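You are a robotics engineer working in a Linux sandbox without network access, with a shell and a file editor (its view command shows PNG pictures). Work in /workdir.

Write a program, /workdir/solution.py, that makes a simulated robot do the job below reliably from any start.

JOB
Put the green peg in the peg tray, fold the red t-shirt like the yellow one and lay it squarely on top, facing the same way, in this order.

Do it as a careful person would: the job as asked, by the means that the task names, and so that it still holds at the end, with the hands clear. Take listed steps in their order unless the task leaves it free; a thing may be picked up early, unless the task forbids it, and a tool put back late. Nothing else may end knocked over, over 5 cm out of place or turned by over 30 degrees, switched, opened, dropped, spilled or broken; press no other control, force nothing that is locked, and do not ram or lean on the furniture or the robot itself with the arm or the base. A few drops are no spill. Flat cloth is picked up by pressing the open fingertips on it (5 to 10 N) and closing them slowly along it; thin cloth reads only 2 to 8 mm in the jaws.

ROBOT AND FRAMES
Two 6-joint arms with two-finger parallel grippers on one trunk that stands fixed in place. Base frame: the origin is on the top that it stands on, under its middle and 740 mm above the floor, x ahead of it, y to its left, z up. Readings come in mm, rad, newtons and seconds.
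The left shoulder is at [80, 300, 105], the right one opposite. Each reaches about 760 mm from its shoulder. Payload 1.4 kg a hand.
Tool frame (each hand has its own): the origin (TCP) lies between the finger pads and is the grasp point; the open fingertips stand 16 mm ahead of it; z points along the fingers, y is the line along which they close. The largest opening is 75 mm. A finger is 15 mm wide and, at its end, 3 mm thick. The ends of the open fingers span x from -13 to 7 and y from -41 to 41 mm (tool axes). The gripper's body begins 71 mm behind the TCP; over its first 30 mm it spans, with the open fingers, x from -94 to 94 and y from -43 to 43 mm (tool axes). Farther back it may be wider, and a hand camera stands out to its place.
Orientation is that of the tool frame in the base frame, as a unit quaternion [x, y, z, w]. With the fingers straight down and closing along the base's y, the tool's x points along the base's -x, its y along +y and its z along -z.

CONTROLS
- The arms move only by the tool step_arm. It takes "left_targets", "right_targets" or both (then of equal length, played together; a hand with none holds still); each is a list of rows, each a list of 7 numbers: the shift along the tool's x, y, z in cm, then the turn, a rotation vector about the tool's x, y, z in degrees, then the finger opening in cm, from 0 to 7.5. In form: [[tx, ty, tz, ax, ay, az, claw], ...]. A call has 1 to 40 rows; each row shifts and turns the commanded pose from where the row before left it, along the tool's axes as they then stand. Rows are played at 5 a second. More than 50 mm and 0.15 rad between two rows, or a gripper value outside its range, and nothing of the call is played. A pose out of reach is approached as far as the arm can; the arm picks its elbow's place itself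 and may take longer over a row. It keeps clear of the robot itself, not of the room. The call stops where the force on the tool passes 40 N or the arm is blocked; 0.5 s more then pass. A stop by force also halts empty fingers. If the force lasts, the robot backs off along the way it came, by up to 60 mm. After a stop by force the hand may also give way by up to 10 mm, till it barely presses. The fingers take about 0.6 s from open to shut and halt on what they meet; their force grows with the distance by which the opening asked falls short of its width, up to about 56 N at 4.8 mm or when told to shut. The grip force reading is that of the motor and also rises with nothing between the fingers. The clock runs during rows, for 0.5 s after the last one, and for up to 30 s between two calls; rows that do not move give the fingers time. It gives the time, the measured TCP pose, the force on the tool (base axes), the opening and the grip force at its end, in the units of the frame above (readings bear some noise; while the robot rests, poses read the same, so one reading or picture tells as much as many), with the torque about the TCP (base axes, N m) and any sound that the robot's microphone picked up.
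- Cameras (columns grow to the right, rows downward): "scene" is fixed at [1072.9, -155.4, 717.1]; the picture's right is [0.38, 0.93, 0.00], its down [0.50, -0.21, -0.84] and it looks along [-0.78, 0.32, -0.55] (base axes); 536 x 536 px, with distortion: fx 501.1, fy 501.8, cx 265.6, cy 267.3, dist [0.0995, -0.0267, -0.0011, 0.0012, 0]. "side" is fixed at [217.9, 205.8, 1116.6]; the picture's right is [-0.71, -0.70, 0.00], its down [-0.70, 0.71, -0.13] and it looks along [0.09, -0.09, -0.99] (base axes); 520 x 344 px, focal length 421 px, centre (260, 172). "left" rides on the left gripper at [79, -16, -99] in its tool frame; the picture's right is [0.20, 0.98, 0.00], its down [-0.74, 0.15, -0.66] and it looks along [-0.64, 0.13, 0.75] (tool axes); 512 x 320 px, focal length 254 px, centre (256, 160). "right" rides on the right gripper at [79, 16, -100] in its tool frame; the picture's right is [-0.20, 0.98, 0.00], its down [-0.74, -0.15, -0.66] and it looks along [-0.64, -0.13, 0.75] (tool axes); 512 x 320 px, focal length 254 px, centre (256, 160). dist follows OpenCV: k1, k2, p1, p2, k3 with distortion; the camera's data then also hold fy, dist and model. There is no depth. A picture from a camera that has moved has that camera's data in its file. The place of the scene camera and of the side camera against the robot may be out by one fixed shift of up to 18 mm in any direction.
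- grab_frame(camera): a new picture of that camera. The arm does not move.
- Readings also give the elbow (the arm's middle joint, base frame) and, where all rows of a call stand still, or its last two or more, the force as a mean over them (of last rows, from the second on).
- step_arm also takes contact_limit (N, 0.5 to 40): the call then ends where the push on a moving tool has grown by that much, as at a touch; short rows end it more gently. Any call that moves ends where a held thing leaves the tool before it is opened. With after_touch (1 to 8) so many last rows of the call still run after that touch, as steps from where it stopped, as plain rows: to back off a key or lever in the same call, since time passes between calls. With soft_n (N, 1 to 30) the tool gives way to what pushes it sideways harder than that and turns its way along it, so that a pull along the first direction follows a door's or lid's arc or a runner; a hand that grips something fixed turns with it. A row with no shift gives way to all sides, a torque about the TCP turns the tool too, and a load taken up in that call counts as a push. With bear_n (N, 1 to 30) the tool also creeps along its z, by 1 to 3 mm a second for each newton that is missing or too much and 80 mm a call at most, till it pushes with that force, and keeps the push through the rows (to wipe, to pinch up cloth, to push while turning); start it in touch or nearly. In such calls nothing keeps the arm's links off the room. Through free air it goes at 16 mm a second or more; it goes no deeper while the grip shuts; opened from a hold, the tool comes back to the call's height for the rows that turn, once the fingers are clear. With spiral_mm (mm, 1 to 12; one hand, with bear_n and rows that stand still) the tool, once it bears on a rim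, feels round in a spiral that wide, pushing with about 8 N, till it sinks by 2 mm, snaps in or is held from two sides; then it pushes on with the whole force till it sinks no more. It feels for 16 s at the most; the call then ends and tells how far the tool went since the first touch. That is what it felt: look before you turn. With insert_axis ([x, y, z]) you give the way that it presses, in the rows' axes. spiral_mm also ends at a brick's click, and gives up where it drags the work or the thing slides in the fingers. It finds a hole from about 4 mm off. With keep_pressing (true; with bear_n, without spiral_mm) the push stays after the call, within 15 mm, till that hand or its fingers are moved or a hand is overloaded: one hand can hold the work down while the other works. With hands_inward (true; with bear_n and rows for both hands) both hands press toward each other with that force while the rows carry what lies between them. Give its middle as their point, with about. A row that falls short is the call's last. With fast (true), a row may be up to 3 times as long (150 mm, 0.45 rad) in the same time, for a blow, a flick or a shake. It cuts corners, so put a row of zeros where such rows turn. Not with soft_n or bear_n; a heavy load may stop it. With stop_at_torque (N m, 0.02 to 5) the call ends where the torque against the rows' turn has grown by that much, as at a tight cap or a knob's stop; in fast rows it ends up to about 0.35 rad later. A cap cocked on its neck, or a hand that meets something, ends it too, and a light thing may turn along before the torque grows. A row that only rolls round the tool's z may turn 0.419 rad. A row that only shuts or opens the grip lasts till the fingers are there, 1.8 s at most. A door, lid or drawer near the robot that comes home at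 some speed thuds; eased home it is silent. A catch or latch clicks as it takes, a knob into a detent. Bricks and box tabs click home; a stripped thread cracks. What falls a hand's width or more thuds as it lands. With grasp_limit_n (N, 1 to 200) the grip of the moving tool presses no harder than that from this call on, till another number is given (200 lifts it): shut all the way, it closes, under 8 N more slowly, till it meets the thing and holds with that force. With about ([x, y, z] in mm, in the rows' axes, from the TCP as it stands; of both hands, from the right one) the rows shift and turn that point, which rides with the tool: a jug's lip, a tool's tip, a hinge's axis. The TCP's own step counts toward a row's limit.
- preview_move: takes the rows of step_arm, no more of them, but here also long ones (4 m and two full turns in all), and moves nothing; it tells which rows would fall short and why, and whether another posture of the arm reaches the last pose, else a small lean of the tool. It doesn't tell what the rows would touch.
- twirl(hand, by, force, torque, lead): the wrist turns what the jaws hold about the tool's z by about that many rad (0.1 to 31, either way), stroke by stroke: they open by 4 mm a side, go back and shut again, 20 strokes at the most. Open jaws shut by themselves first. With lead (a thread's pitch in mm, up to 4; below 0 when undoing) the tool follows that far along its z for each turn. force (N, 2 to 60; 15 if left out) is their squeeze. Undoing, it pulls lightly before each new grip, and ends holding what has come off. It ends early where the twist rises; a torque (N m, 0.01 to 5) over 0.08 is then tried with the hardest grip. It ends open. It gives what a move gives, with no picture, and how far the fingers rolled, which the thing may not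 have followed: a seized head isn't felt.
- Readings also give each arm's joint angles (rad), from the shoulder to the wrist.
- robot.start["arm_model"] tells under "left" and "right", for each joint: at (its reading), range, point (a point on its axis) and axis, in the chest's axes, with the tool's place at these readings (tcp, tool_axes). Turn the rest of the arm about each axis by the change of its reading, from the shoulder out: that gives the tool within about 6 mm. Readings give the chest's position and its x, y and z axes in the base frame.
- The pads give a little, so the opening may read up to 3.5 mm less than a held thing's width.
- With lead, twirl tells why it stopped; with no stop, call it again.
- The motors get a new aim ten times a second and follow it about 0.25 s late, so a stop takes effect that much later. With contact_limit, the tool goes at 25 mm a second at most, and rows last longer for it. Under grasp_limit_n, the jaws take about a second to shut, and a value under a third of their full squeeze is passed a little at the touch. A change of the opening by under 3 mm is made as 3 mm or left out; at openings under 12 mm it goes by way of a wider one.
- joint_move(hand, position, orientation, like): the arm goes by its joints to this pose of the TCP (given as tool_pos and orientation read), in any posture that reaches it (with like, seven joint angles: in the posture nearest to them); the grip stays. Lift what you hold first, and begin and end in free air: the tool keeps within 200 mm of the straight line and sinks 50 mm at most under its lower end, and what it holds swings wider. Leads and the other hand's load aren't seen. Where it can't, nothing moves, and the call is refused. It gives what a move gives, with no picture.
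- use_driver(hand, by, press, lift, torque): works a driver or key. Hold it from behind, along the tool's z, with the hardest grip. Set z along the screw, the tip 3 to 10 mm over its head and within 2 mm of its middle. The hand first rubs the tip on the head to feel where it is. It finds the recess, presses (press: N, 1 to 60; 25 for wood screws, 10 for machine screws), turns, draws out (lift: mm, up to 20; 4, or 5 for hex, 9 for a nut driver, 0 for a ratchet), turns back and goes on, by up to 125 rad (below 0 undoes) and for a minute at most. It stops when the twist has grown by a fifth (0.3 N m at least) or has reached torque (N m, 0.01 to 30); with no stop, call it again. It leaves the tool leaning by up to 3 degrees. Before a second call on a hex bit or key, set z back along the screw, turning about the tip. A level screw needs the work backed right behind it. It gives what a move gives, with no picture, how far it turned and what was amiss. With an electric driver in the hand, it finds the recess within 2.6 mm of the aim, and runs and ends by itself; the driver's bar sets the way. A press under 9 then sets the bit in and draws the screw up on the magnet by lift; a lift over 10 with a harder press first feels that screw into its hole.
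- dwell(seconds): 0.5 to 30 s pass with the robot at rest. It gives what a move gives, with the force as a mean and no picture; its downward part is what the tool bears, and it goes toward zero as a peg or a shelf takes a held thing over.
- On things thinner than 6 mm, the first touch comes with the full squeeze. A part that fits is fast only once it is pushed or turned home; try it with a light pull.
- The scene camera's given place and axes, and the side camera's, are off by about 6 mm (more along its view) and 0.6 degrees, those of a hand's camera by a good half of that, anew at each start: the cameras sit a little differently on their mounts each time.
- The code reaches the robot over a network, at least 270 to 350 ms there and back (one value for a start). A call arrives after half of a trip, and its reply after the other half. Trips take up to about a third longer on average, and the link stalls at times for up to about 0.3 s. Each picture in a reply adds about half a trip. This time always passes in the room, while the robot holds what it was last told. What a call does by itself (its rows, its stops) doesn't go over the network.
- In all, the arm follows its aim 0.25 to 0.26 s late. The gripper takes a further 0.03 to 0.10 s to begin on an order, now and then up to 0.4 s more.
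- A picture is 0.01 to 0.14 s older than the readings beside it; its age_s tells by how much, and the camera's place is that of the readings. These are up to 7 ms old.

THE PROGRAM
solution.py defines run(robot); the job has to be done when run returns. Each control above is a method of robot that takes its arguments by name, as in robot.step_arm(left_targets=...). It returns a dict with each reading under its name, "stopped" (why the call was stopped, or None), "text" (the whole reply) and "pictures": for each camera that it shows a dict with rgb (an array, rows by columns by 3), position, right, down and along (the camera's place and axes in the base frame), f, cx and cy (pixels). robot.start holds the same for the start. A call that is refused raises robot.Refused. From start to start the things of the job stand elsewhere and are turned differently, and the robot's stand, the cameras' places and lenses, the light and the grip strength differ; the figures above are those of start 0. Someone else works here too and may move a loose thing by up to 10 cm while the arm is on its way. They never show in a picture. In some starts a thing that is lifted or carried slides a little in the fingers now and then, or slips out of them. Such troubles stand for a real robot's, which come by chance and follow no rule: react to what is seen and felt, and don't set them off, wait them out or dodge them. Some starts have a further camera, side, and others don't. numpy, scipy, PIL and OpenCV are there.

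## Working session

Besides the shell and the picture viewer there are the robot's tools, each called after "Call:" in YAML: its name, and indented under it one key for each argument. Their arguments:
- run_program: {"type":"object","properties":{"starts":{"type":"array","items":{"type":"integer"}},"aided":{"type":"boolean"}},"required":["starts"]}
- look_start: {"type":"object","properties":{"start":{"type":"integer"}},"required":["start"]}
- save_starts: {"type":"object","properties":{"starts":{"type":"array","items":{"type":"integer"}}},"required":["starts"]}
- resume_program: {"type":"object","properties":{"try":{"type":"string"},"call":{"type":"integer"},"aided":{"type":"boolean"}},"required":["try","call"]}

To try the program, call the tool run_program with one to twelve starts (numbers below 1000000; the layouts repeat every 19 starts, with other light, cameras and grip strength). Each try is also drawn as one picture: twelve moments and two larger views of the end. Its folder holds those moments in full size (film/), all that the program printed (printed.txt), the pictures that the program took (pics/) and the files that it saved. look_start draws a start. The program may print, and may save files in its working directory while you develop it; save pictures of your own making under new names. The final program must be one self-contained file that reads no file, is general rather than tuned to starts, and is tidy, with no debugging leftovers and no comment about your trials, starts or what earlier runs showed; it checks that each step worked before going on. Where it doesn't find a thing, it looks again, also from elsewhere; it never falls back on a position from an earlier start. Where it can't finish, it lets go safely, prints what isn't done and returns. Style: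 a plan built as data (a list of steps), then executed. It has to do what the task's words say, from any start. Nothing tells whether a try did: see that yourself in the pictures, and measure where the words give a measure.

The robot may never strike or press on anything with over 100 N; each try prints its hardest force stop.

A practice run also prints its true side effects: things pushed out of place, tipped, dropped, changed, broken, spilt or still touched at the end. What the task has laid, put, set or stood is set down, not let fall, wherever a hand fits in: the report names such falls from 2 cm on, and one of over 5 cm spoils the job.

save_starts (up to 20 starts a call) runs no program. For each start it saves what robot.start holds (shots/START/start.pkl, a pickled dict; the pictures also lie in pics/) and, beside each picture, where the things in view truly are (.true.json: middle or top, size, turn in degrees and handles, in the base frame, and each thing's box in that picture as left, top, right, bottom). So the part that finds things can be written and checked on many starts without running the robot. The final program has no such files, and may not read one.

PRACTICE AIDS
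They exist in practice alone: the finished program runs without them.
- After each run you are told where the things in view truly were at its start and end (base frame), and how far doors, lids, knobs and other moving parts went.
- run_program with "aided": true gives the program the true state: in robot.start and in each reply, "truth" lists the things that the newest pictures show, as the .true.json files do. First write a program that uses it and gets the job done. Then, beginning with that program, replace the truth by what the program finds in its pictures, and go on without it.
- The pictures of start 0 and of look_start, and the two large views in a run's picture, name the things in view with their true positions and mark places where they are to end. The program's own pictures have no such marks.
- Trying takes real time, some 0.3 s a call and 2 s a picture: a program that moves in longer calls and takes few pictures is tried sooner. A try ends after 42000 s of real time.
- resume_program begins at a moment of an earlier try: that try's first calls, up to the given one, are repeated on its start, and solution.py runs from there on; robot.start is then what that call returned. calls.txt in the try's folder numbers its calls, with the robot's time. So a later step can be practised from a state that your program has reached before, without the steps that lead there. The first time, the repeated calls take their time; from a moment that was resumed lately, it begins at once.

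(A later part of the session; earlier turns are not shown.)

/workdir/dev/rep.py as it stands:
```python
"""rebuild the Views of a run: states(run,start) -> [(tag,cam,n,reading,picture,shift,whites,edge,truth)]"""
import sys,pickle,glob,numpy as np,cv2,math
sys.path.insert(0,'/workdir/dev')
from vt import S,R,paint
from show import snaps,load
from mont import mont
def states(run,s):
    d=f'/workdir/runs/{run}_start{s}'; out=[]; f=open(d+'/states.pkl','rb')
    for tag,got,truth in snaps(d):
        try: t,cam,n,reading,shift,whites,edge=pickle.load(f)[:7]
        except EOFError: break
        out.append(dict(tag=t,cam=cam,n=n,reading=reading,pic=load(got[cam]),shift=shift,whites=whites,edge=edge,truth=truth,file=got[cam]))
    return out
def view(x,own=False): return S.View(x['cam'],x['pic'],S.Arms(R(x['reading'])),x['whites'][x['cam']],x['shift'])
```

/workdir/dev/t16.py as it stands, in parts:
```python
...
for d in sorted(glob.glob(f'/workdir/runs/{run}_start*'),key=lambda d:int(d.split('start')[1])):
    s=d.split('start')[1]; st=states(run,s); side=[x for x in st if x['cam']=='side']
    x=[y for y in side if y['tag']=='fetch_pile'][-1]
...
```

Call:
run_program:
  starts: [95,97,98,100,101,102,103,104,105,106,109,113]
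  aided: true

```text
start 95: the program ran to its end; ended at 250 s after 106 calls; force stops 0; side effects: none; picture: runs/020_start95/film.png
truly, at the start (base frame, mm): green peg middle [252.0, -82.0, 8.0], turned 65.0 degrees; peg tray top [421.0, 533.0, 5.0], turned 42.0 degrees; red t-shirt middle [318.0, 105.0, 26.0], its own corners (two of the hem, then the upper outer ends) [[306.0, 119.0, 1.0], [310.0, 52.0, 1.0], [313.0, 10.0, 5.0], [293.0, 200.0, 1.0]], the middle of its top edge [266.0, 2.0, 1.0], 24% lying open; folded yellow t-shirt middle [606.0, 292.0, 31.0], turned 46.0 degrees; folded blue t-shirt middle [605.0, 289.0, 10.0], turned 43.0 degrees; peg tray middle [421.0, 533.0, 15.0], turned 42.0 degrees; blue peg middle [410.0, 552.0, 13.0], turned 45.0 degrees
truly, at the end (base frame, mm): green peg middle [445.0, 523.0, 14.0], turned -138.0 degrees; peg tray top [419.0, 535.0, 5.0], turned 41.0 degrees; red t-shirt middle [607.0, 292.0, 53.0], its own corners (two of the hem, then the upper outer ends) [[576.0, 351.0, 43.0], [587.0, 417.0, 43.0], [580.0, 286.0, 52.0], [601.0, 343.0, 43.0]], the middle of its top edge [535.0, 377.0, 55.0], 27% lying open; blue peg middle [409.0, 554.0, 13.0], turned 44.0 degrees; peg tray middle [419.0, 535.0, 15.0], turned 41.0 degrees
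Done.

start 97: the program ran to its end; ended at 274 s after 119 calls; force stops 0; side effects: none; picture: runs/020_start97/film.png
truly, at the start (base frame, mm): green peg middle [263.0, -172.0, 8.0], turned -179.0 degrees; peg tray top [401.0, 439.0, 5.0], turned 61.0 degrees; red t-shirt middle [369.0, 138.0, 26.0], its own corners (two of the hem, then the upper outer ends) [[369.0, 157.0, 1.0], [328.0, 104.0, 1.0], [302.0, 70.0, 5.0], [414.0, 226.0, 1.0]], the middle of its top edge [262.0, 95.0, 1.0], 24% lying open; peg tray middle [401.0, 439.0, 15.0], turned 61.0 degrees; blue peg middle [384.0, 454.0, 13.0], turned 64.0 degrees; folded yellow t-shirt middle [663.0, 351.0, 31.0], turned 50.0 degrees; folded blue t-shirt middle [658.0, 347.0, 10.0], turned 47.0 degrees
truly, at the end (base frame, mm): green peg middle [412.0, 425.0, 13.0], turned -120.0 degrees; peg tray top [401.0, 439.0, 5.0], turned 61.0 degrees; red t-shirt middle [652.0, 353.0, 52.0], its own corners (two of the hem, then the upper outer ends) [[555.0, 351.0, 43.0], [569.0, 414.0, 45.0], [594.0, 331.0, 46.0], [648.0, 350.0, 46.0]], the middle of its top edge [561.0, 433.0, 44.0], 30% lying open; blue peg middle [384.0, 454.0, 13.0], turned 64.0 degrees; peg tray middle [401.0, 439.0, 15.0], turned 61.0 degrees
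Not done: fold its sides and lay it squarely on the pile (it did not come out right).

start 98: the program ran to its end; ended at 243 s after 96 calls; force stops 0; side effects: none; picture: runs/020_start98/film.png
truly, at the start (base frame, mm): green peg middle [315.0, -24.0, 8.0], turned 12.0 degrees; peg tray top [390.0, 568.0, 5.0], turned 9.0 degrees; red t-shirt middle [294.0, 173.0, 26.0], its own corners (two of the hem, then the upper outer ends) [[281.0, 187.0, 1.0], [284.0, 121.0, 1.0], [287.0, 78.0, 5.0], [270.0, 269.0, 1.0]], the middle of its top edge [241.0, 71.0, 1.0], 24% lying open; peg tray middle [390.0, 568.0, 15.0], turned 9.0 degrees; folded yellow t-shirt middle [660.0, 421.0, 31.0], turned 41.0 degrees; folded blue t-shirt middle [661.0, 420.0, 10.0], turned 39.0 degrees; blue peg middle [391.0, 590.0, 13.0], turned 12.0 degrees
truly, at the end (base frame, mm): green peg middle [387.0, 550.0, 13.0], turned 6.0 degrees; peg tray top [390.0, 568.0, 5.0], turned 9.0 degrees; red t-shirt middle [649.0, 431.0, 53.0], its own corners (two of the hem, then the upper outer ends) [[555.0, 438.0, 43.0], [561.0, 507.0, 51.0], [612.0, 408.0, 51.0], [642.0, 462.0, 43.0]], the middle of its top edge [550.0, 480.0, 48.0], 29% lying open; blue peg middle [391.0, 590.0, 13.0], turned 12.0 degrees; peg tray middle [390.0, 568.0, 15.0], turned 9.0 degrees
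Done.

start 100: the program ran to its end; ended at 236 s after 103 calls; force stops 0; side effects: none; picture: runs/020_start100/film.png
truly, at the start (base frame, mm): green peg middle [181.0, -95.0, 8.0], turned 174.0 degrees; peg tray top [321.0, 423.0, 5.0], turned 76.0 degrees; red t-shirt middle [230.0, 71.0, 26.0], its own corners (two of the hem, then the upper outer ends) [[219.0, 87.0, 1.0], [213.0, 20.0, 1.0], [210.0, -22.0, 5.0], [219.0, 169.0, 1.0]], the middle of its top edge [163.0, -23.0, 1.0], 24% lying open; folded yellow t-shirt middle [541.0, 309.0, 31.0], turned 52.0 degrees; folded blue t-shirt middle [536.0, 304.0, 10.0], turned 50.0 degrees; peg tray middle [321.0, 423.0, 15.0], turned 76.0 degrees; blue peg middle [301.0, 433.0, 13.0], turned 79.0 degrees
truly, at the end (base frame, mm): green peg middle [332.0, 423.0, 13.0], turned -106.0 degrees; peg tray top [321.0, 423.0, 5.0], turned 76.0 degrees; red t-shirt middle [571.0, 268.0, 57.0], its own corners (two of the hem, then the upper outer ends) [[658.0, 307.0, 49.0], [592.0, 233.0, 67.0], [503.0, 274.0, 51.0], [567.0, 336.0, 43.0]], the middle of its top edge [464.0, 380.0, 43.0], 29% lying open; blue peg middle [301.0, 433.0, 13.0], turned 79.0 degrees; peg tray middle [321.0, 423.0, 15.0], turned 76.0 degrees
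Not done: fold its sides and lay it squarely on the pile (it did not come out right).

start 101: the program ran to its end; ended at 403 s after 156 calls; force stops 0; side effects: none; picture: runs/020_start101/film.png
truly, at the start (base frame, mm): green peg middle [191.0, -144.0, 8.0], turned 41.0 degrees; peg tray top [422.0, 605.0, 5.0], turned 17.0 degrees; red t-shirt middle [394.0, 234.0, 26.0], its own corners (two of the hem, then the upper outer ends) [[389.0, 253.0, 1.0], [361.0, 192.0, 1.0], [344.0, 153.0, 5.0], [416.0, 331.0, 1.0]], the middle of its top edge [300.0, 168.0, 1.0], 24% lying open; folded yellow t-shirt middle [658.0, 424.0, 31.0], turned 53.0 degrees; folded blue t-shirt middle [652.0, 419.0, 10.0], turned 50.0 degrees; peg tray middle [422.0, 605.0, 15.0], turned 17.0 degrees; blue peg middle [420.0, 627.0, 13.0], turned 20.0 degrees
truly, at the end (base frame, mm): green peg middle [429.0, 583.0, 13.0], turned -166.0 degrees; peg tray top [423.0, 602.0, 5.0], turned 17.0 degrees; red t-shirt middle [654.0, 402.0, 49.0], its own corners (two of the hem, then the upper outer ends) [[543.0, 400.0, 19.0], [651.0, 493.0, 59.0], [560.0, 376.0, 21.0], [558.0, 327.0, 1.0]], the middle of its top edge [627.0, 524.0, 43.0], 30% lying open; blue peg middle [422.0, 623.0, 13.0], turned 21.0 degrees; peg tray middle [423.0, 602.0, 15.0], turned 17.0 degrees
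Not done: fold its sides and lay it squarely on the pile (it did not come out right).

start 102: the program ran to its end; ended at 328 s after 148 calls; force stops 0; side effects: none; picture: runs/020_start102/film.png
truly, at the start (base frame, mm): green peg middle [225.0, 153.0, 8.0], turned -87.0 degrees; peg tray top [386.0, 538.0, 5.0], turned 30.0 degrees; red t-shirt middle [406.0, 141.0, 26.0], its own corners (two of the hem, then the upper outer ends) [[400.0, 159.0, 1.0], [377.0, 96.0, 1.0], [363.0, 56.0, 5.0], [420.0, 239.0, 1.0]], the middle of its top edge [317.0, 67.0, 1.0], 24% lying open; peg tray middle [386.0, 538.0, 15.0], turned 30.0 degrees; blue peg middle [379.0, 560.0, 13.0], turned 33.0 degrees; folded yellow t-shirt middle [691.0, 381.0, 31.0], turned 52.0 degrees; folded blue t-shirt middle [685.0, 376.0, 10.0], turned 50.0 degrees
truly, at the end (base frame, mm): green peg middle [387.0, 532.0, 13.0], turned 28.0 degrees; peg tray top [386.0, 538.0, 5.0], turned 30.0 degrees; red t-shirt middle [688.0, 354.0, 49.0], its own corners (two of the hem, then the upper outer ends) [[658.0, 338.0, 50.0], [687.0, 277.0, 43.0], [625.0, 339.0, 55.0], [665.0, 349.0, 42.0]], the middle of its top edge [591.0, 458.0, 46.0], 32% lying open; blue peg middle [379.0, 560.0, 13.0], turned 33.0 degrees; peg tray middle [386.0, 538.0, 15.0], turned 30.0 degrees
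Not done: fold its sides and lay it squarely on the pile (it did not come out right).

start 103: the program ran to its end; ended at 290 s after 130 calls; force stops 0; side effects: none; picture: runs/020_start103/film.png
truly, at the start (base frame, mm): green peg middle [117.0, 15.0, 8.0], turned 165.0 degrees; peg tray top [410.0, 508.0, 5.0], turned 29.0 degrees; red t-shirt middle [405.0, 144.0, 26.0], its own corners (two of the hem, then the upper outer ends) [[401.0, 162.0, 1.0], [372.0, 102.0, 1.0], [355.0, 63.0, 5.0], [429.0, 240.0, 1.0]], the middle of its top edge [310.0, 79.0, 1.0], 24% lying open; peg tray middle [410.0, 508.0, 15.0], turned 29.0 degrees; blue peg middle [404.0, 530.0, 13.0], turned 32.0 degrees; folded yellow t-shirt middle [672.0, 448.0, 31.0], turned 46.0 degrees; folded blue t-shirt middle [671.0, 445.0, 10.0], turned 43.0 degrees
truly, at the end (base frame, mm): green peg middle [434.0, 489.0, 14.0], turned -150.0 degrees; peg tray top [410.0, 508.0, 5.0], turned 29.0 degrees; red t-shirt middle [656.0, 434.0, 48.0], its own corners (two of the hem, then the upper outer ends) [[524.0, 440.0, 3.0], [575.0, 486.0, 49.0], [590.0, 413.0, 43.0], [619.0, 390.0, 46.0]], the middle of its top edge [585.0, 516.0, 52.0], 31% lying open; blue peg middle [404.0, 529.0, 13.0], turned 32.0 degrees; peg tray middle [410.0, 508.0, 15.0], turned 29.0 degrees
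Done.

start 104: the program ran to its end; ended at 240 s after 96 calls; force stops 0; side effects: none; picture: runs/020_start104/film.png
truly, at the start (base frame, mm): green peg middle [317.0, -69.0, 8.0], turned -4.0 degrees; peg tray top [485.0, 485.0, 5.0], turned 32.0 degrees; red t-shirt middle [353.0, 203.0, 26.0], its own corners (two of the hem, then the upper outer ends) [[342.0, 218.0, 1.0], [336.0, 152.0, 1.0], [334.0, 110.0, 5.0], [341.0, 301.0, 1.0]], the middle of its top edge [287.0, 109.0, 1.0], 24% lying open; peg tray middle [485.0, 485.0, 15.0], turned 32.0 degrees; blue peg middle [477.0, 506.0, 13.0], turned 35.0 degrees; folded yellow t-shirt middle [676.0, 366.0, 31.0], turned 45.0 degrees; folded blue t-shirt middle [675.0, 363.0, 10.0], turned 43.0 degrees
truly, at the end (base frame, mm): green peg middle [500.0, 475.0, 13.0], turned 20.0 degrees; peg tray top [485.0, 485.0, 5.0], turned 32.0 degrees; red t-shirt middle [650.0, 386.0, 53.0], its own corners (two of the hem, then the upper outer ends) [[559.0, 434.0, 43.0], [592.0, 470.0, 43.0], [626.0, 358.0, 58.0], [657.0, 420.0, 43.0]], the middle of its top edge [572.0, 450.0, 59.0], 28% lying open; blue peg middle [478.0, 506.0, 13.0], turned 35.0 degrees; peg tray middle [485.0, 485.0, 15.0], turned 32.0 degrees
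Done.

start 105: the program ran to its end; ended at 256 s after 106 calls; force stops 0; side effects: none; picture: runs/020_start105/film.png
truly, at the start (base frame, mm): green peg middle [196.0, -209.0, 8.0], turned 64.0 degrees; peg tray top [485.0, 513.0, 5.0], turned 62.0 degrees; red t-shirt middle [347.0, 131.0, 26.0], its own corners (two of the hem, then the upper outer ends) [[336.0, 147.0, 1.0], [332.0, 80.0, 1.0], [330.0, 38.0, 5.0], [334.0, 229.0, 1.0]], the middle of its top edge [283.0, 36.0, 1.0], 24% lying open; folded yellow t-shirt middle [562.0, 252.0, 31.0], turned 49.0 degrees; folded blue t-shirt middle [558.0, 249.0, 10.0], turned 47.0 degrees; peg tray middle [485.0, 513.0, 15.0], turned 62.0 degrees; blue peg middle [468.0, 528.0, 13.0], turned 65.0 degrees
truly, at the end (base frame, mm): green peg middle [494.0, 511.0, 13.0], turned -119.0 degrees; peg tray top [486.0, 513.0, 5.0], turned 62.0 degrees; red t-shirt middle [568.0, 249.0, 53.0], its own corners (two of the hem, then the upper outer ends) [[461.0, 278.0, 43.0], [512.0, 326.0, 52.0], [513.0, 236.0, 50.0], [567.0, 285.0, 42.0]], the middle of its top edge [483.0, 322.0, 51.0], 29% lying open; blue peg middle [468.0, 528.0, 13.0], turned 65.0 degrees; peg tray middle [486.0, 513.0, 15.0], turned 62.0 degrees
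Done.

start 106: the program ran to its end; ended at 338 s after 146 calls; force stops 0; side effects: none; picture: runs/020_start106/film.png
truly, at the start (base frame, mm): green peg middle [171.0, 18.0, 8.0], turned -142.0 degrees; peg tray top [388.0, 495.0, 5.0], turned 28.0 degrees; red t-shirt middle [348.0, 209.0, 26.0], its own corners (two of the hem, then the upper outer ends) [[343.0, 227.0, 1.0], [314.0, 167.0, 1.0], [296.0, 129.0, 5.0], [373.0, 304.0, 1.0]], the middle of its top edge [252.0, 145.0, 1.0], 24% lying open; peg tray middle [388.0, 495.0, 15.0], turned 28.0 degrees; blue peg middle [382.0, 516.0, 13.0], turned 31.0 degrees; folded yellow t-shirt middle [666.0, 438.0, 31.0], turned 51.0 degrees; folded blue t-shirt middle [661.0, 433.0, 10.0], turned 49.0 degrees
truly, at the end (base frame, mm): green peg middle [393.0, 486.0, 13.0], turned 33.0 degrees; peg tray top [388.0, 495.0, 5.0], turned 28.0 degrees; red t-shirt middle [667.0, 474.0, 52.0], its own corners (two of the hem, then the upper outer ends) [[585.0, 495.0, 43.0], [596.0, 552.0, 43.0], [608.0, 460.0, 55.0], [677.0, 504.0, 43.0]], the middle of its top edge [573.0, 536.0, 45.0], 29% lying open; blue peg middle [382.0, 516.0, 13.0], turned 31.0 degrees; peg tray middle [388.0, 495.0, 15.0], turned 28.0 degrees
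Done.

start 109: the program ran to its end; ended at 236 s after 92 calls; force stops 0; side effects: none; picture: runs/020_start109/film.png
truly, at the start (base frame, mm): green peg middle [156.0, -32.0, 8.0], turned -65.0 degrees; peg tray top [375.0, 478.0, 5.0], turned 38.0 degrees; red t-shirt middle [390.0, 152.0, 26.0], its own corners (two of the hem, then the upper outer ends) [[387.0, 170.0, 1.0], [355.0, 111.0, 1.0], [336.0, 74.0, 5.0], [419.0, 246.0, 1.0]], the middle of its top edge [293.0, 91.0, 1.0], 24% lying open; peg tray middle [375.0, 478.0, 15.0], turned 38.0 degrees; blue peg middle [365.0, 498.0, 13.0], turned 41.0 degrees; folded yellow t-shirt middle [643.0, 351.0, 31.0], turned 48.0 degrees; folded blue t-shirt middle [640.0, 348.0, 10.0], turned 45.0 degrees
truly, at the end (base frame, mm): green peg middle [377.0, 468.0, 13.0], turned 41.0 degrees; peg tray top [375.0, 478.0, 5.0], turned 38.0 degrees; red t-shirt middle [642.0, 344.0, 54.0], its own corners (two of the hem, then the upper outer ends) [[546.0, 378.0, 43.0], [567.0, 395.0, 43.0], [589.0, 321.0, 61.0], [653.0, 352.0, 43.0]], the middle of its top edge [562.0, 419.0, 47.0], 28% lying open; blue peg middle [365.0, 498.0, 13.0], turned 41.0 degrees; peg tray middle [375.0, 478.0, 15.0], turned 38.0 degrees
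Done.

start 113: the program ran to its end; ended at 226 s after 92 calls; force stops 0; side effects: none; picture: runs/020_start113/film.png
truly, at the start (base frame, mm): green peg middle [191.0, 6.0, 8.0], turned -164.0 degrees; peg tray top [427.0, 518.0, 5.0], turned 10.0 degrees; red t-shirt middle [399.0, 123.0, 26.0], its own corners (two of the hem, then the upper outer ends) [[398.0, 142.0, 1.0], [359.0, 88.0, 1.0], [335.0, 54.0, 5.0], [439.0, 211.0, 1.0]], the middle of its top edge [294.0, 77.0, 1.0], 24% lying open; folded yellow t-shirt middle [565.0, 259.0, 31.0], turned 47.0 degrees; folded blue t-shirt middle [564.0, 255.0, 10.0], turned 45.0 degrees; peg tray middle [427.0, 518.0, 15.0], turned 10.0 degrees; blue peg middle [428.0, 541.0, 13.0], turned 13.0 degrees
truly, at the end (base frame, mm): green peg middle [426.0, 506.0, 13.0], turned -172.0 degrees; peg tray top [427.0, 518.0, 5.0], turned 10.0 degrees; red t-shirt middle [567.0, 257.0, 53.0], its own corners (two of the hem, then the upper outer ends) [[479.0, 309.0, 43.0], [502.0, 346.0, 47.0], [523.0, 241.0, 54.0], [578.0, 276.0, 43.0]], the middle of its top edge [491.0, 336.0, 58.0], 28% lying open; blue peg middle [428.0, 541.0, 13.0], turned 13.0 degrees; peg tray middle [427.0, 518.0, 15.0], turned 10.0 degrees
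Done.
```

```bash
cd /workdir; sed -i "s/side=\[x for x in st if x\['cam'\]=='side'\]/side=[x for x in st if x['cam']=='side' and x['tag']!='slab']/" dev/fin.py; python3 dev/fin.py 020; for d in runs/020_start*; do echo "## $d"; grep -E "there|RELEASE|SLAB|SETBACK|^==" $d/log.txt | sed 's/array//g' | tr -s ' ' | cut -c1-150 | awk '/^==/{printf "%s ", $2; next} {print}' | uniq -c | cut -c6-; done
```

```text
  95 LL LR UR UL ( -89 -130) ( +88 -104) ( +79 +100) (-107  +73) neck (  -6  +92 z51) mid ( -4 -19) top 81 yaw 88
  97 LL LR UR UL (-107 -122) ( +89 -105) ( +88 +102) (-103  +71) neck (  +8 +105 z44) mid ( -6 -16) top 74 yaw 90
  98 LL LR UR UL ( -79 -121) ( +94  -99) ( +77 +113) ( -98  +87) neck (  +2 +101 z49) mid ( -1  -9) top 77 yaw 89
 100 LL LR UR UL ( -47 -148) ( +98  -92) ( +84 +100) ( -86  +96) neck (  -1 +129 z43) mid ( -1 -27) top 97 yaw 90
 101 LL LR UR UL (-106  -93) ( +79  -89) ( +68 +143) (-113  +83) neck ( +38 +119 z44) mid (-17  +8) top 76 yaw 87
 102 LL LR UR UL (-131 -145) ( +90 -128) ( +88  +88) (-108  +51) neck ( +11  +91 z46) mid (-23 -49) top 75 yaw 101
 103 LL LR UR UL (-111 -110) ( +77 -101) ( +66 +108) (-109 +102) neck (  -5  +99 z53) mid (-20  -8) top 72 yaw 91
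 104 LL LR UR UL ( -76 -105) (+106  -90) ( +69 +121) ( -81 +113) neck ( +12  +95 z61) mid ( +9  -3) top 81 yaw 97
 105 LL LR UR UL ( -88 -111) ( +91 -115) ( +88  +97) ( -93 +100) neck (  +5  +97 z51) mid ( -0 -14) top 80 yaw 92
 106 LL LR UR UL ( -99 -117) ( +80 -103) ( +81 +101) (-102  +85) neck (  -1 +100 z54) mid (-11 -14) top 82 yaw 93
 109 LL LR UR UL ( -90 -114) ( +86 -105) ( +86  +98) ( -88  +95) neck (  +8  +95 z47) mid ( -4 -14) top 85 yaw 90
 113 LL LR UR UL ( -81 -122) ( +95 -115) ( +87  +94) ( -89  +94) neck (  +9  +90 z58) mid ( +3 -19) top 78 yaw 92
## runs/020_start100
 1 put_peg open_heap spread fold_in_half fetch_pile  SLAB [('yellow', [407, -182, 31], 92.0), ('blue', [404, -184, 10], 89.0)]
 1 lay_on_pile  there {'left': ([-8. , -2. , -3.8]), 'right': ([ -8. , -18. , -4.9])}
 1  RELEASE {'left': [67.0, 58.0, 63.0], 'right': [68.0, -86.0, 77.0]} [2.6, 2.6]
 4 lay_on_pile  SETBACK act the t-shirt lies neither halved on the table nor squarely on the pile
 1 return_pile  SLAB [('yellow', [595, -188, 31], 89.0), ('blue', [595, -190, 10], 87.0)]
## runs/020_start101
 1 put_peg open_heap spread fold_in_half fetch_pile  SLAB [('yellow', [407, -186, 31], 93.0), ('blue', [403, -187, 10], 90.0)]
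 1 lay_on_pile  there {'left': ([-4. , 8. , -0.8]), 'right': ([-12. , -16. , -8.2])}
 1  SETBACK act stopped in row 4 (right hand): the held thing left the tool; the commanded pose is now the measured one
 1 lay_on_pile  there {'left': ([-2. , 6. , -1.1]), 'right': ([-14., -22., -6.])}
 1  SETBACK act the fingers caught too little cloth
 1 lay_on_pile  there {'left': ([-2. , 6. , -1.5]), 'right': ([-12. , -18. , -7.9])}
 1  SETBACK act stopped in row 11 (right hand): the held thing left the tool; the commanded pose is now the measured one
 1 lay_on_pile  there {'left': ([-4. , 8. , -1.6]), 'right': ([-10. , -14. , -9.2])}
 1  SETBACK act the fingers caught too little cloth
 1 lay_on_pile  there {'left': ([-2. , 8. , -1.4]), 'right': ([-12. , -12. , -8.8])}
 1  RELEASE {'left': [53.0, 52.0, 60.0], 'right': [65.0, -93.0, 62.0]} [5.8, 2.4]
 1 return_pile  SLAB [('yellow', [761, -188, 31], 84.0), ('blue', [745, -189, 10], 82.0)]
## runs/020_start102
 1  SETBACK done the pile is not in view
 1 put_peg  SETBACK done the pile is not in view
 1 open_heap spread fold_in_half  SETBACK done the pile is not in view
 1 fetch_pile  SLAB [('yellow', [409, -234, 31], 100.0), ('blue', [401, -234, 10], 98.0)]
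 1 lay_on_pile  there {'left': ([-16. , -6. , -13.7]), 'right': ([-8. , -8. , 16.3])}
 1  RELEASE {'left': [69.0, 51.0, 66.0], 'right': [64.0, -78.0, 67.0]} [2.9, 3.8]
 4 lay_on_pile  SETBACK act the t-shirt lies neither halved on the table nor squarely on the pile
 1 return_pile  SLAB [('yellow', [749, -189, 31], 103.0), ('blue', [735, -189, 10], 99.0)]
 1  SETBACK done the pile is not in view
## runs/020_start103
 1  SETBACK done the pile is not in view
 1 put_peg  SETBACK done the pile is not in view
 1 open_heap spread fold_in_half  SETBACK done the pile is not in view
 1 fetch_pile  SLAB [('yellow', [417, -178, 31], 93.0), ('blue', [414, -179, 10], 90.0)]
 1 lay_on_pile  there {'left': ([-14., 16., -0.]), 'right': ([-4. , 0. , 3.7])}
 1  RELEASE {'left': [70.0, 47.0, 68.0], 'right': [63.0, -87.0, 69.0]} [5.0, 3.5]
 1 return_pile  SLAB [('yellow', [789, -147, 31], 94.0), ('blue', [776, -149, 10], 90.0)]
## runs/020_start104
 1 put_peg open_heap spread fold_in_half fetch_pile  SLAB [('yellow', [439, -209, 31], 97.0), ('blue', [433, -208, 10], 95.0)]
 1 lay_on_pile  there {'left': ([ 6. , -22. , 1.4]), 'right': ([ 22. , -18. , 5.1])}
 1  RELEASE {'left': [70.0, 56.0, 67.0], 'right': [65.0, -73.0, 70.0]} [4.6, 3.2]
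 1 return_pile  SLAB [('yellow', [723, -186, 31], 100.0), ('blue', [718, -185, 10], 97.0)]
## runs/020_start105
 1 put_peg  SETBACK act a pose was out of reach
 1 put_peg open_heap spread fold_in_half fetch_pile  SLAB [('yellow', [418, -228, 31], 93.0), ('blue', [414, -228, 10], 91.0)]
 1 lay_on_pile  there {'left': ([ 2. , 0. , -2.4]), 'right': ([ 2. , -4. , 6.4])}
 1  RELEASE {'left': [66.0, 47.0, 62.0], 'right': [64.0, -89.0, 69.0]} [4.5, 3.1]
 1 return_pile  SLAB [('yellow', [576, -211, 31], 97.0), ('blue', [570, -211, 10], 94.0)]
## runs/020_start106
 1  SETBACK done the pile is not in view
 1 put_peg  SETBACK done the pile is not in view
 1 open_heap spread fold_in_half  SETBACK done the pile is not in view
 1 fetch_pile  SLAB [('yellow', [415, -169, 31], 94.0), ('blue', [411, -169, 10], 92.0)]
 1 lay_on_pile  there {'left': ([0. , 8. , 0.6]), 'right': ([ -6. , -14. , -7.2])}
 1  RELEASE {'left': [68.0, 49.0, 64.0], 'right': [64.0, -88.0, 68.0]} [4.9, 3.1]
 1 return_pile  SLAB [('yellow', [768, -116, 31], 112.0), ('blue', [764, -119, 10], 109.0)]
 1 return_pile  SLAB [('yellow', [820, -120, 31], 102.0), ('blue', [783, -117, 10], 105.0)]
 1  SETBACK done the pile is not in view
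## runs/020_start109
 1 put_peg open_heap spread fold_in_half fetch_pile  SLAB [('yellow', [412, -231, 31], 92.0), ('blue', [409, -233, 10], 89.0)]
 1 lay_on_pile  there {'left': ([-2. , 4. , -0.7]), 'right': ([ -6., -12., -6.])}
 1  RELEASE {'left': [68.0, 49.0, 65.0], 'right': [64.0, -84.0, 70.0]} [3.8, 2.9]
 1 return_pile  SLAB [('yellow', [700, -197, 31], 99.0), ('blue', [692, -195, 10], 96.0)]
## runs/020_start113
 1 put_peg open_heap spread fold_in_half fetch_pile  SLAB [('yellow', [422, -223, 31], 94.0), ('blue', [417, -222, 10], 92.0)]
 1 lay_on_pile  there {'left': ([0. , 0. , 0.8]), 'right': ([ 6. , -10. , 9.4])}
 1  RELEASE {'left': [69.0, 44.0, 65.0], 'right': [60.0, -83.0, 64.0]} [4.3, 3.4]
 1 return_pile  SLAB [('yellow', [579, -200, 31], 92.0), ('blue', [576, -202, 10], 89.0)]
## runs/020_start95
 1 put_peg open_heap spread fold_in_half fetch_pile  SLAB [('yellow', [411, -226, 31], 90.0), ('blue', [436, -228, 10], 87.0)]
 1 lay_on_pile  there {'left': ([-12. , 10. , -2.4]), 'right': ([-6. , -8. , 3.8])}
 1  RELEASE {'left': [71.0, 38.0, 70.0], 'right': [68.0, -79.0, 68.0]} [4.8, 3.2]
 1 return_pile  SLAB [('yellow', [617, -202, 31], 93.0), ('blue', [619, -208, 10], 93.0)]
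 1 return_pile  SLAB [('yellow', [638, -205, 31], 85.0), ('blue', [631, -211, 10], 89.0)]
## runs/020_start97
 1 put_peg  SETBACK act the peg is not between the fingers
 1 put_peg open_heap spread fold_in_half fetch_pile  SLAB [('yellow', [416, -230, 31], 93.0), ('blue', [413, -231, 10], 90.0)]
 1 lay_on_pile  there {'left': ([0. , 0. , 0.4]), 'right': ([-8. , -8. , -2.9])}
 1  RELEASE {'left': [68.0, 47.0, 66.0], 'right': [60.0, -89.0, 65.0]} [4.4, 4.2]
 4 lay_on_pile  SETBACK act the t-shirt lies neither halved on the table nor squarely on the pile
 1 return_pile  SLAB [('yellow', [713, -195, 31], 101.0), ('blue', [704, -194, 10], 97.0)]
## runs/020_start98
 1 put_peg open_heap spread fold_in_half fetch_pile  SLAB [('yellow', [398, -185, 31], 91.0), ('blue', [395, -186, 10], 88.0)]
 1 lay_on_pile  there {'left': ([ 0. , 2. , -1.9]), 'right': ([ -4. , -10. , -1.2])}
 1  RELEASE {'left': [68.0, 51.0, 67.0], 'right': [61.0, -82.0, 68.0]} [4.3, 4.6]
 1 return_pile  SLAB [('yellow', [761, -146, 31], 110.0), ('blue', [760, -146, 10], 109.0)]
```

View /workdir/dev/o.png

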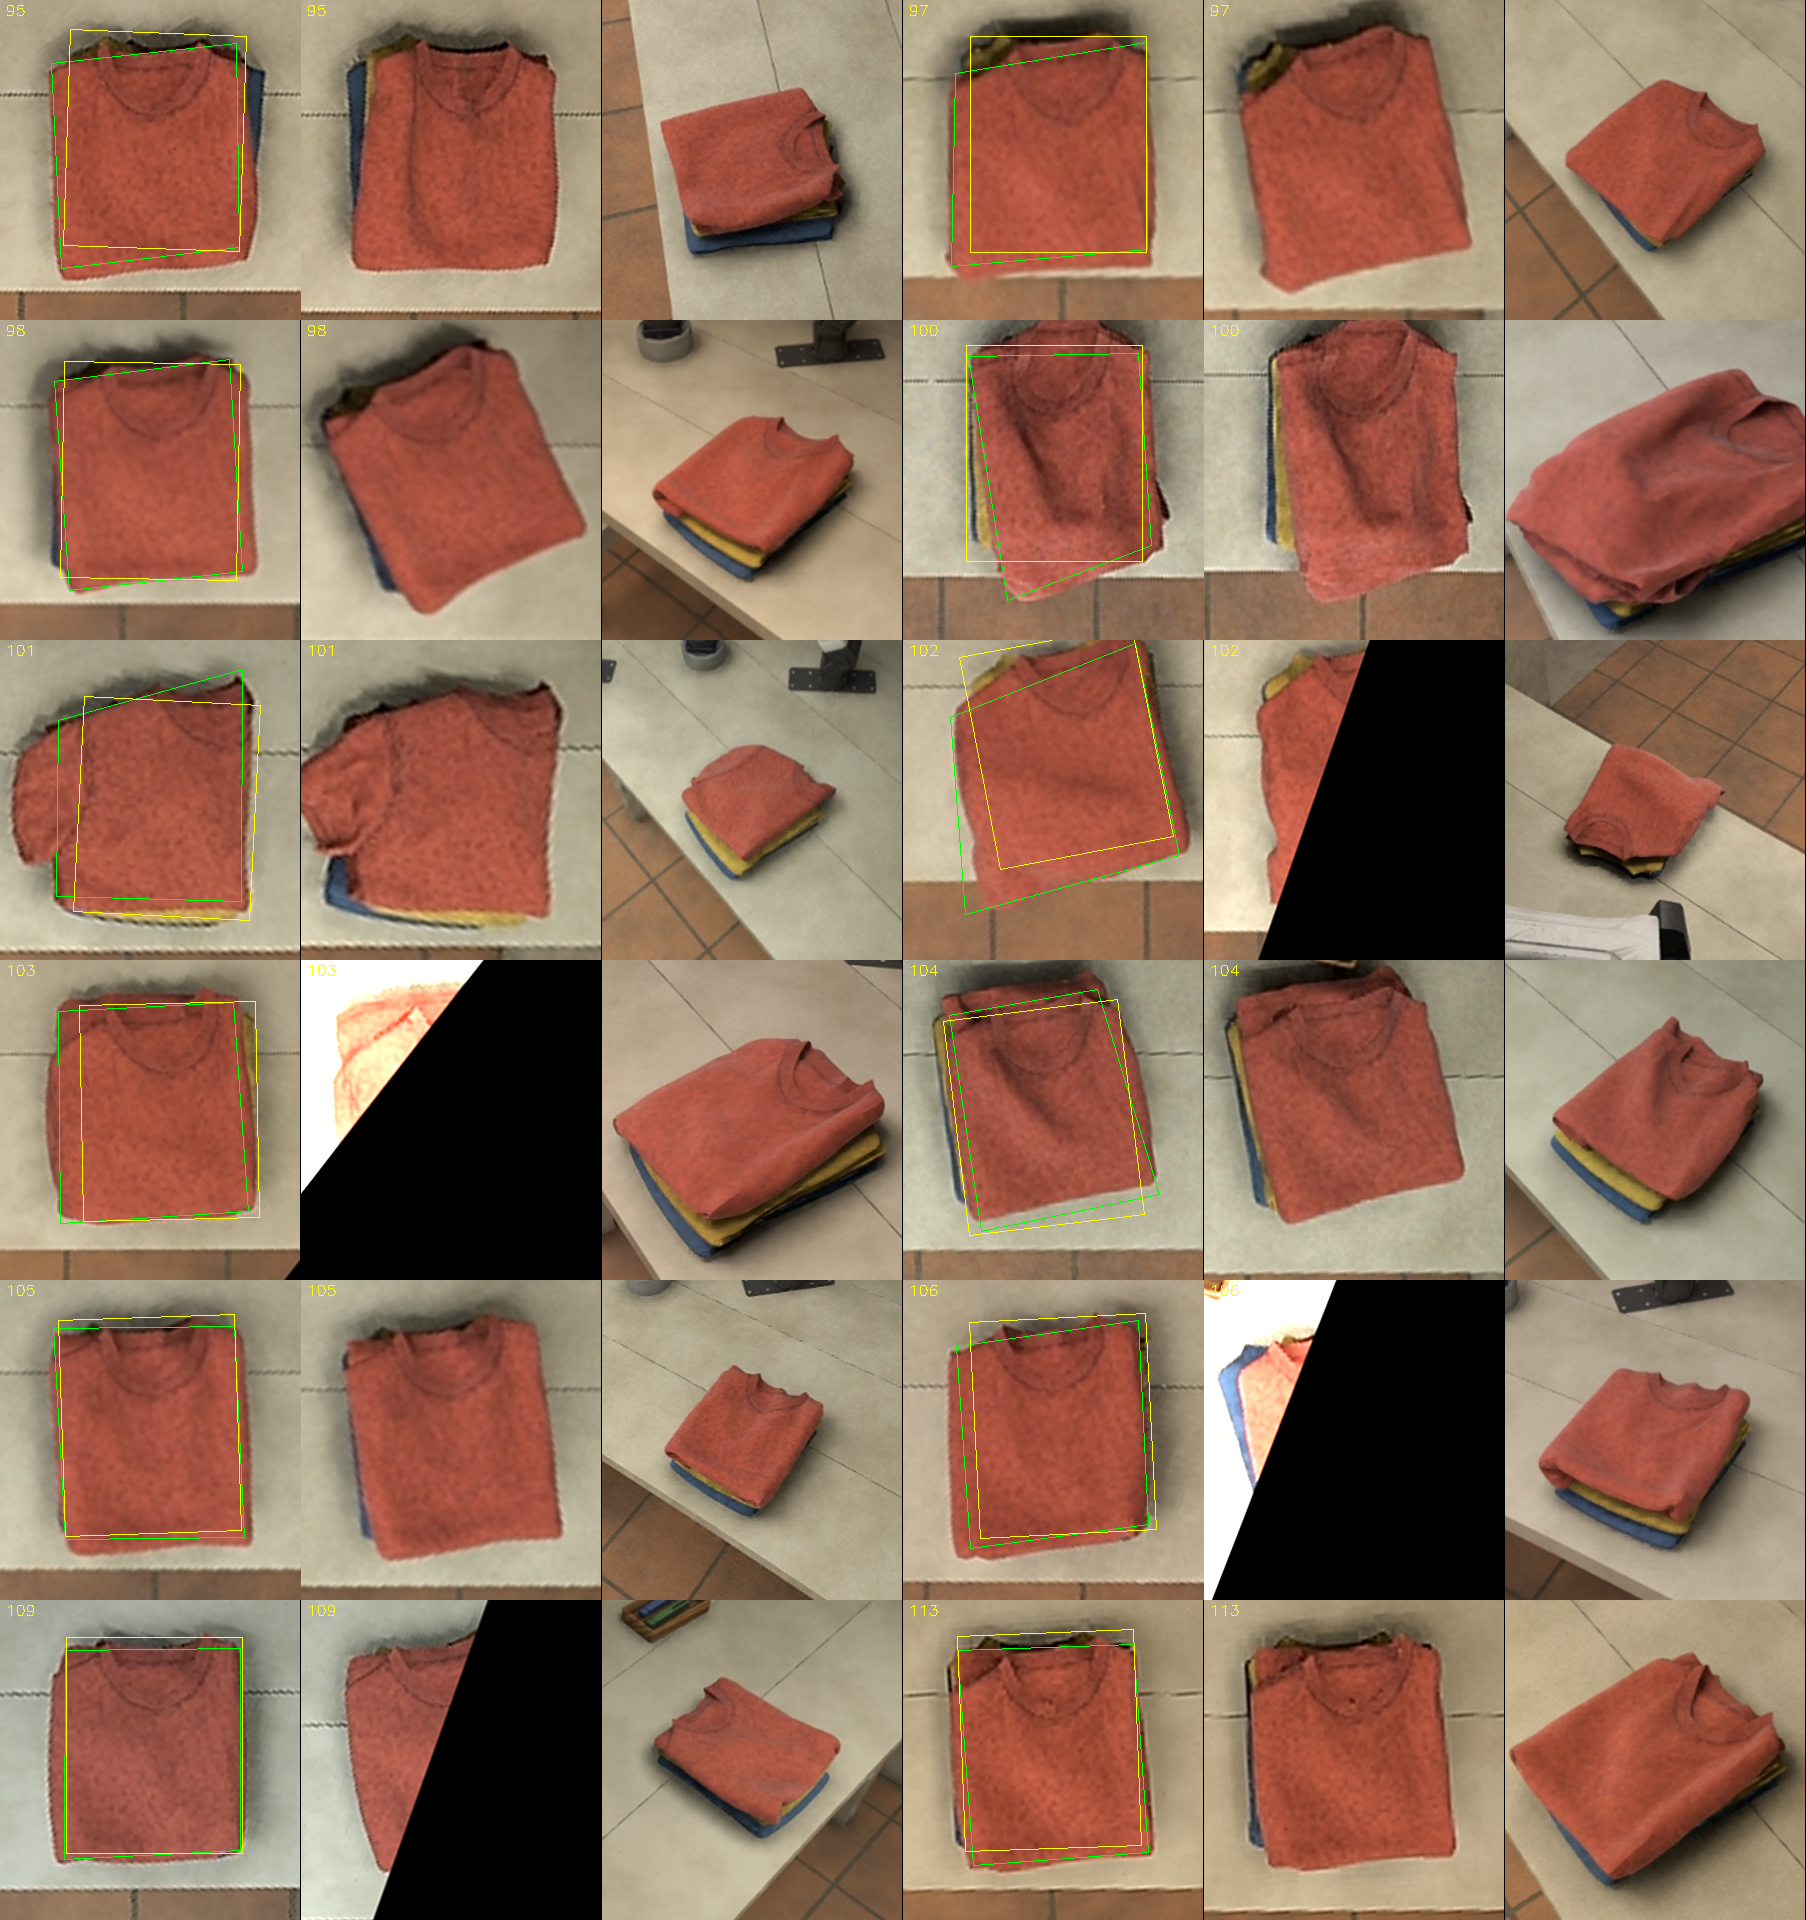

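```bash
cd /workdir; python3 dev/last.py 020 open_heap,spread,fold_in_half res=2.4 cols=6 u1=560; for d in runs/020_start*; do echo -n "${d#*start} "; grep -E "   lie |pinched|collar" $d/log.txt | sed 's/array//g; s/(\(0\.[0-9][0-9]\)[0-9]*/\1/' | uniq | tr -s ' ' | tr '\n' ' ' | sed -E 's/([0-9]\.[0-9]{2})[0-9]+/\1/g' | cut -c1-420; echo; done
```

```text
100  pinched [4.1, 4.3]  pinched [3.5, 6.4]  lie 434 -13 [ 444.9 -255.4 0. ]  pinched [2.6, 3.2]  collar [ 300.6 -207.9 8. ] -> (([ 280.5, -215.5, 8. ]), 0.53)  collar [ 281.8 -201.6 8. ] -> (([ 271.6, -213.5, 8. ]), 0.25)  pinched [3.5, 3.5] 

101  pinched [3.4, 4.6]  pinched [3.1, 4.3]  lie 430 -10 [ 461.1 -246.7 0. ]  pinched [3.6, 4.3]  collar [ 292.2 -219.2 8. ] -> (([ 292.4, -215.2, 8. ]), 0.50)  collar [ 296. -199. 8.] -> (([ 297.3, -211.1, 8. ]), 0.53)  pinched [1.9, 5.8]  collar [ 305.1 -216.9 8. ] -> (([ 298.1, -252.7, 8. ]), 0.35)  collar [ 303.1 -241.2 8. ] -> (([ 301. , -243.2, 8. ]), 0.12)  pinched [0.0, 2.2]  collar [ 307.1 -214.2 8. ] -> (([ 343

102  pinched [8.1, 5.2]  pinched [3.2, 6.7]  lie 422 -10 [ 516.6 -259. 0. ]  pinched [4.1, 2.6]  collar [ 315. -215.5 8. ] -> (([ 302.6, -220.7, 8. ]), 0.52)  collar [ 302.6 -220.7 8. ] -> (([ 306.6, -220.9, 8. ]), 0.76)  pinched [5.8, 3.2] 

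103  pinched [5.5, 5.8]  pinched [3.5, 6.0]  lie 441 -15 [ 488.9 -263.6 0. ]  pinched [3.8, 4.2]  collar [ 298.9 -213. 8. ] -> (([ 293.4, -192.8, 8. ]), 0.53)  collar [ 300.2 -183.2 8. ] -> (([ 293.7, -205.1, 8. ]), 0.43)  pinched [4.0, 6.2] 

104  pinched [4.9, 5.7]  pinched [5.1, 6.2]  lie 437 -12 [ 499. -272.7 0. ]  pinched [4.1, 4.1]  collar [ 322.7 -225.7 8. ] -> (([ 294.5, -230.5, 8. ]), 0.58)  collar [ 292.1 -258. 8. ] -> (([ 313.8, -264.9, 8. ]), 0.44)  pinched [5.1, 6.2] 

105  pinched [5.6, 4.9]  pinched [2.4, 4.2]  lie 429 -15 [ 465.1 -289.3 0. ]  pinched [3.5, 4.5]  collar [ 303.1 -224.5 8. ] -> (([ 299.3, -220.4, 8. ]), 0.41)  collar [ 299.2 -217. 8. ] -> (([ 291. , -220.7, 8. ]), 0.58)  pinched [4.5, 5.9] 

106  pinched [7.0, 7.7]  pinched [3.5, 7.0]  lie 395 -16 [ 445.2 -238.2 0. ]  pinched [5.2, 4.5]  collar [ 294.9 -220.3 8. ] -> (([ 287.2, -215.7, 8. ]), 0.47)  collar [ 292.5 -209.9 8. ] -> (([ 288. , -217.7, 8. ]), 0.55)  pinched [4.2, 5.6] 

109  pinched [7.0, 5.9]  pinched [3.2, 6.3]  lie 429 -17 [ 451. -291.2 0. ]  pinched [4.0, 3.7]  collar [ 306.9 -237.3 8. ] -> (([ 294.8, -238. , 8. ]), 0.49)  collar [ 301.8 -237.7 8. ] -> (([ 308.4, -232.4, 8. ]), 0.35)  pinched [4.3, 5.3] 

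113  pinched [6.2, 5.9]  pinched [3.8, 6.1]  lie 433 -10 [ 476.8 -287.9 0. ]  pinched [2.9, 3.8]  collar [ 304.2 -222.6 8. ] -> (([ 294. , -228.3, 8. ]), 0.66)  collar [ 297.3 -230.6 8. ] -> (([ 285.6, -222.3, 8. ]), 0.69)  pinched [5.3, 5.9] 

95  pinched [7.0, 5.5]  pinched [3.5, 6.8]  lie 430 -11 [ 487.2 -282.4 0. ]  pinched [4.0, 4.0]  collar [ 300.9 -220.6 8. ] -> (([ 295.3, -230.9, 8. ]), 0.66)  collar [ 293.1 -228. 8. ] -> (([ 295.3, -233.9, 8. ]), 0.52)  pinched [4.8, 5.2] 

97  pinched [6.3, 4.8]  pinched [2.7, 5.8]  lie 427 -11 [ 463.5 -265.5 0. ]  pinched [4.6, 3.7]  collar [ 295.9 -219.7 8. ] -> (([ 287.9, -219.3, 8. ]), 0.45)  collar [ 280.1 -213.3 8. ] -> (([ 276.2, -211.1, 8. ]), 0.45)  pinched [4.8, 6.3] 

98  pinched [4.6, 4.3]  pinched [3.0, 4.3]  lie 429 -12 [ 476.8 -251.5 0. ]  pinched [4.3, 3.3]  collar [ 301.4 -214.5 8. ] -> (([ 287.2, -217.9, 8. ]), 0.39)  collar [ 290.5 -210.1 8. ] -> (([ 283.9, -223.8, 8. ]), 0.41)  pinched [5.6, 6.9] 
```

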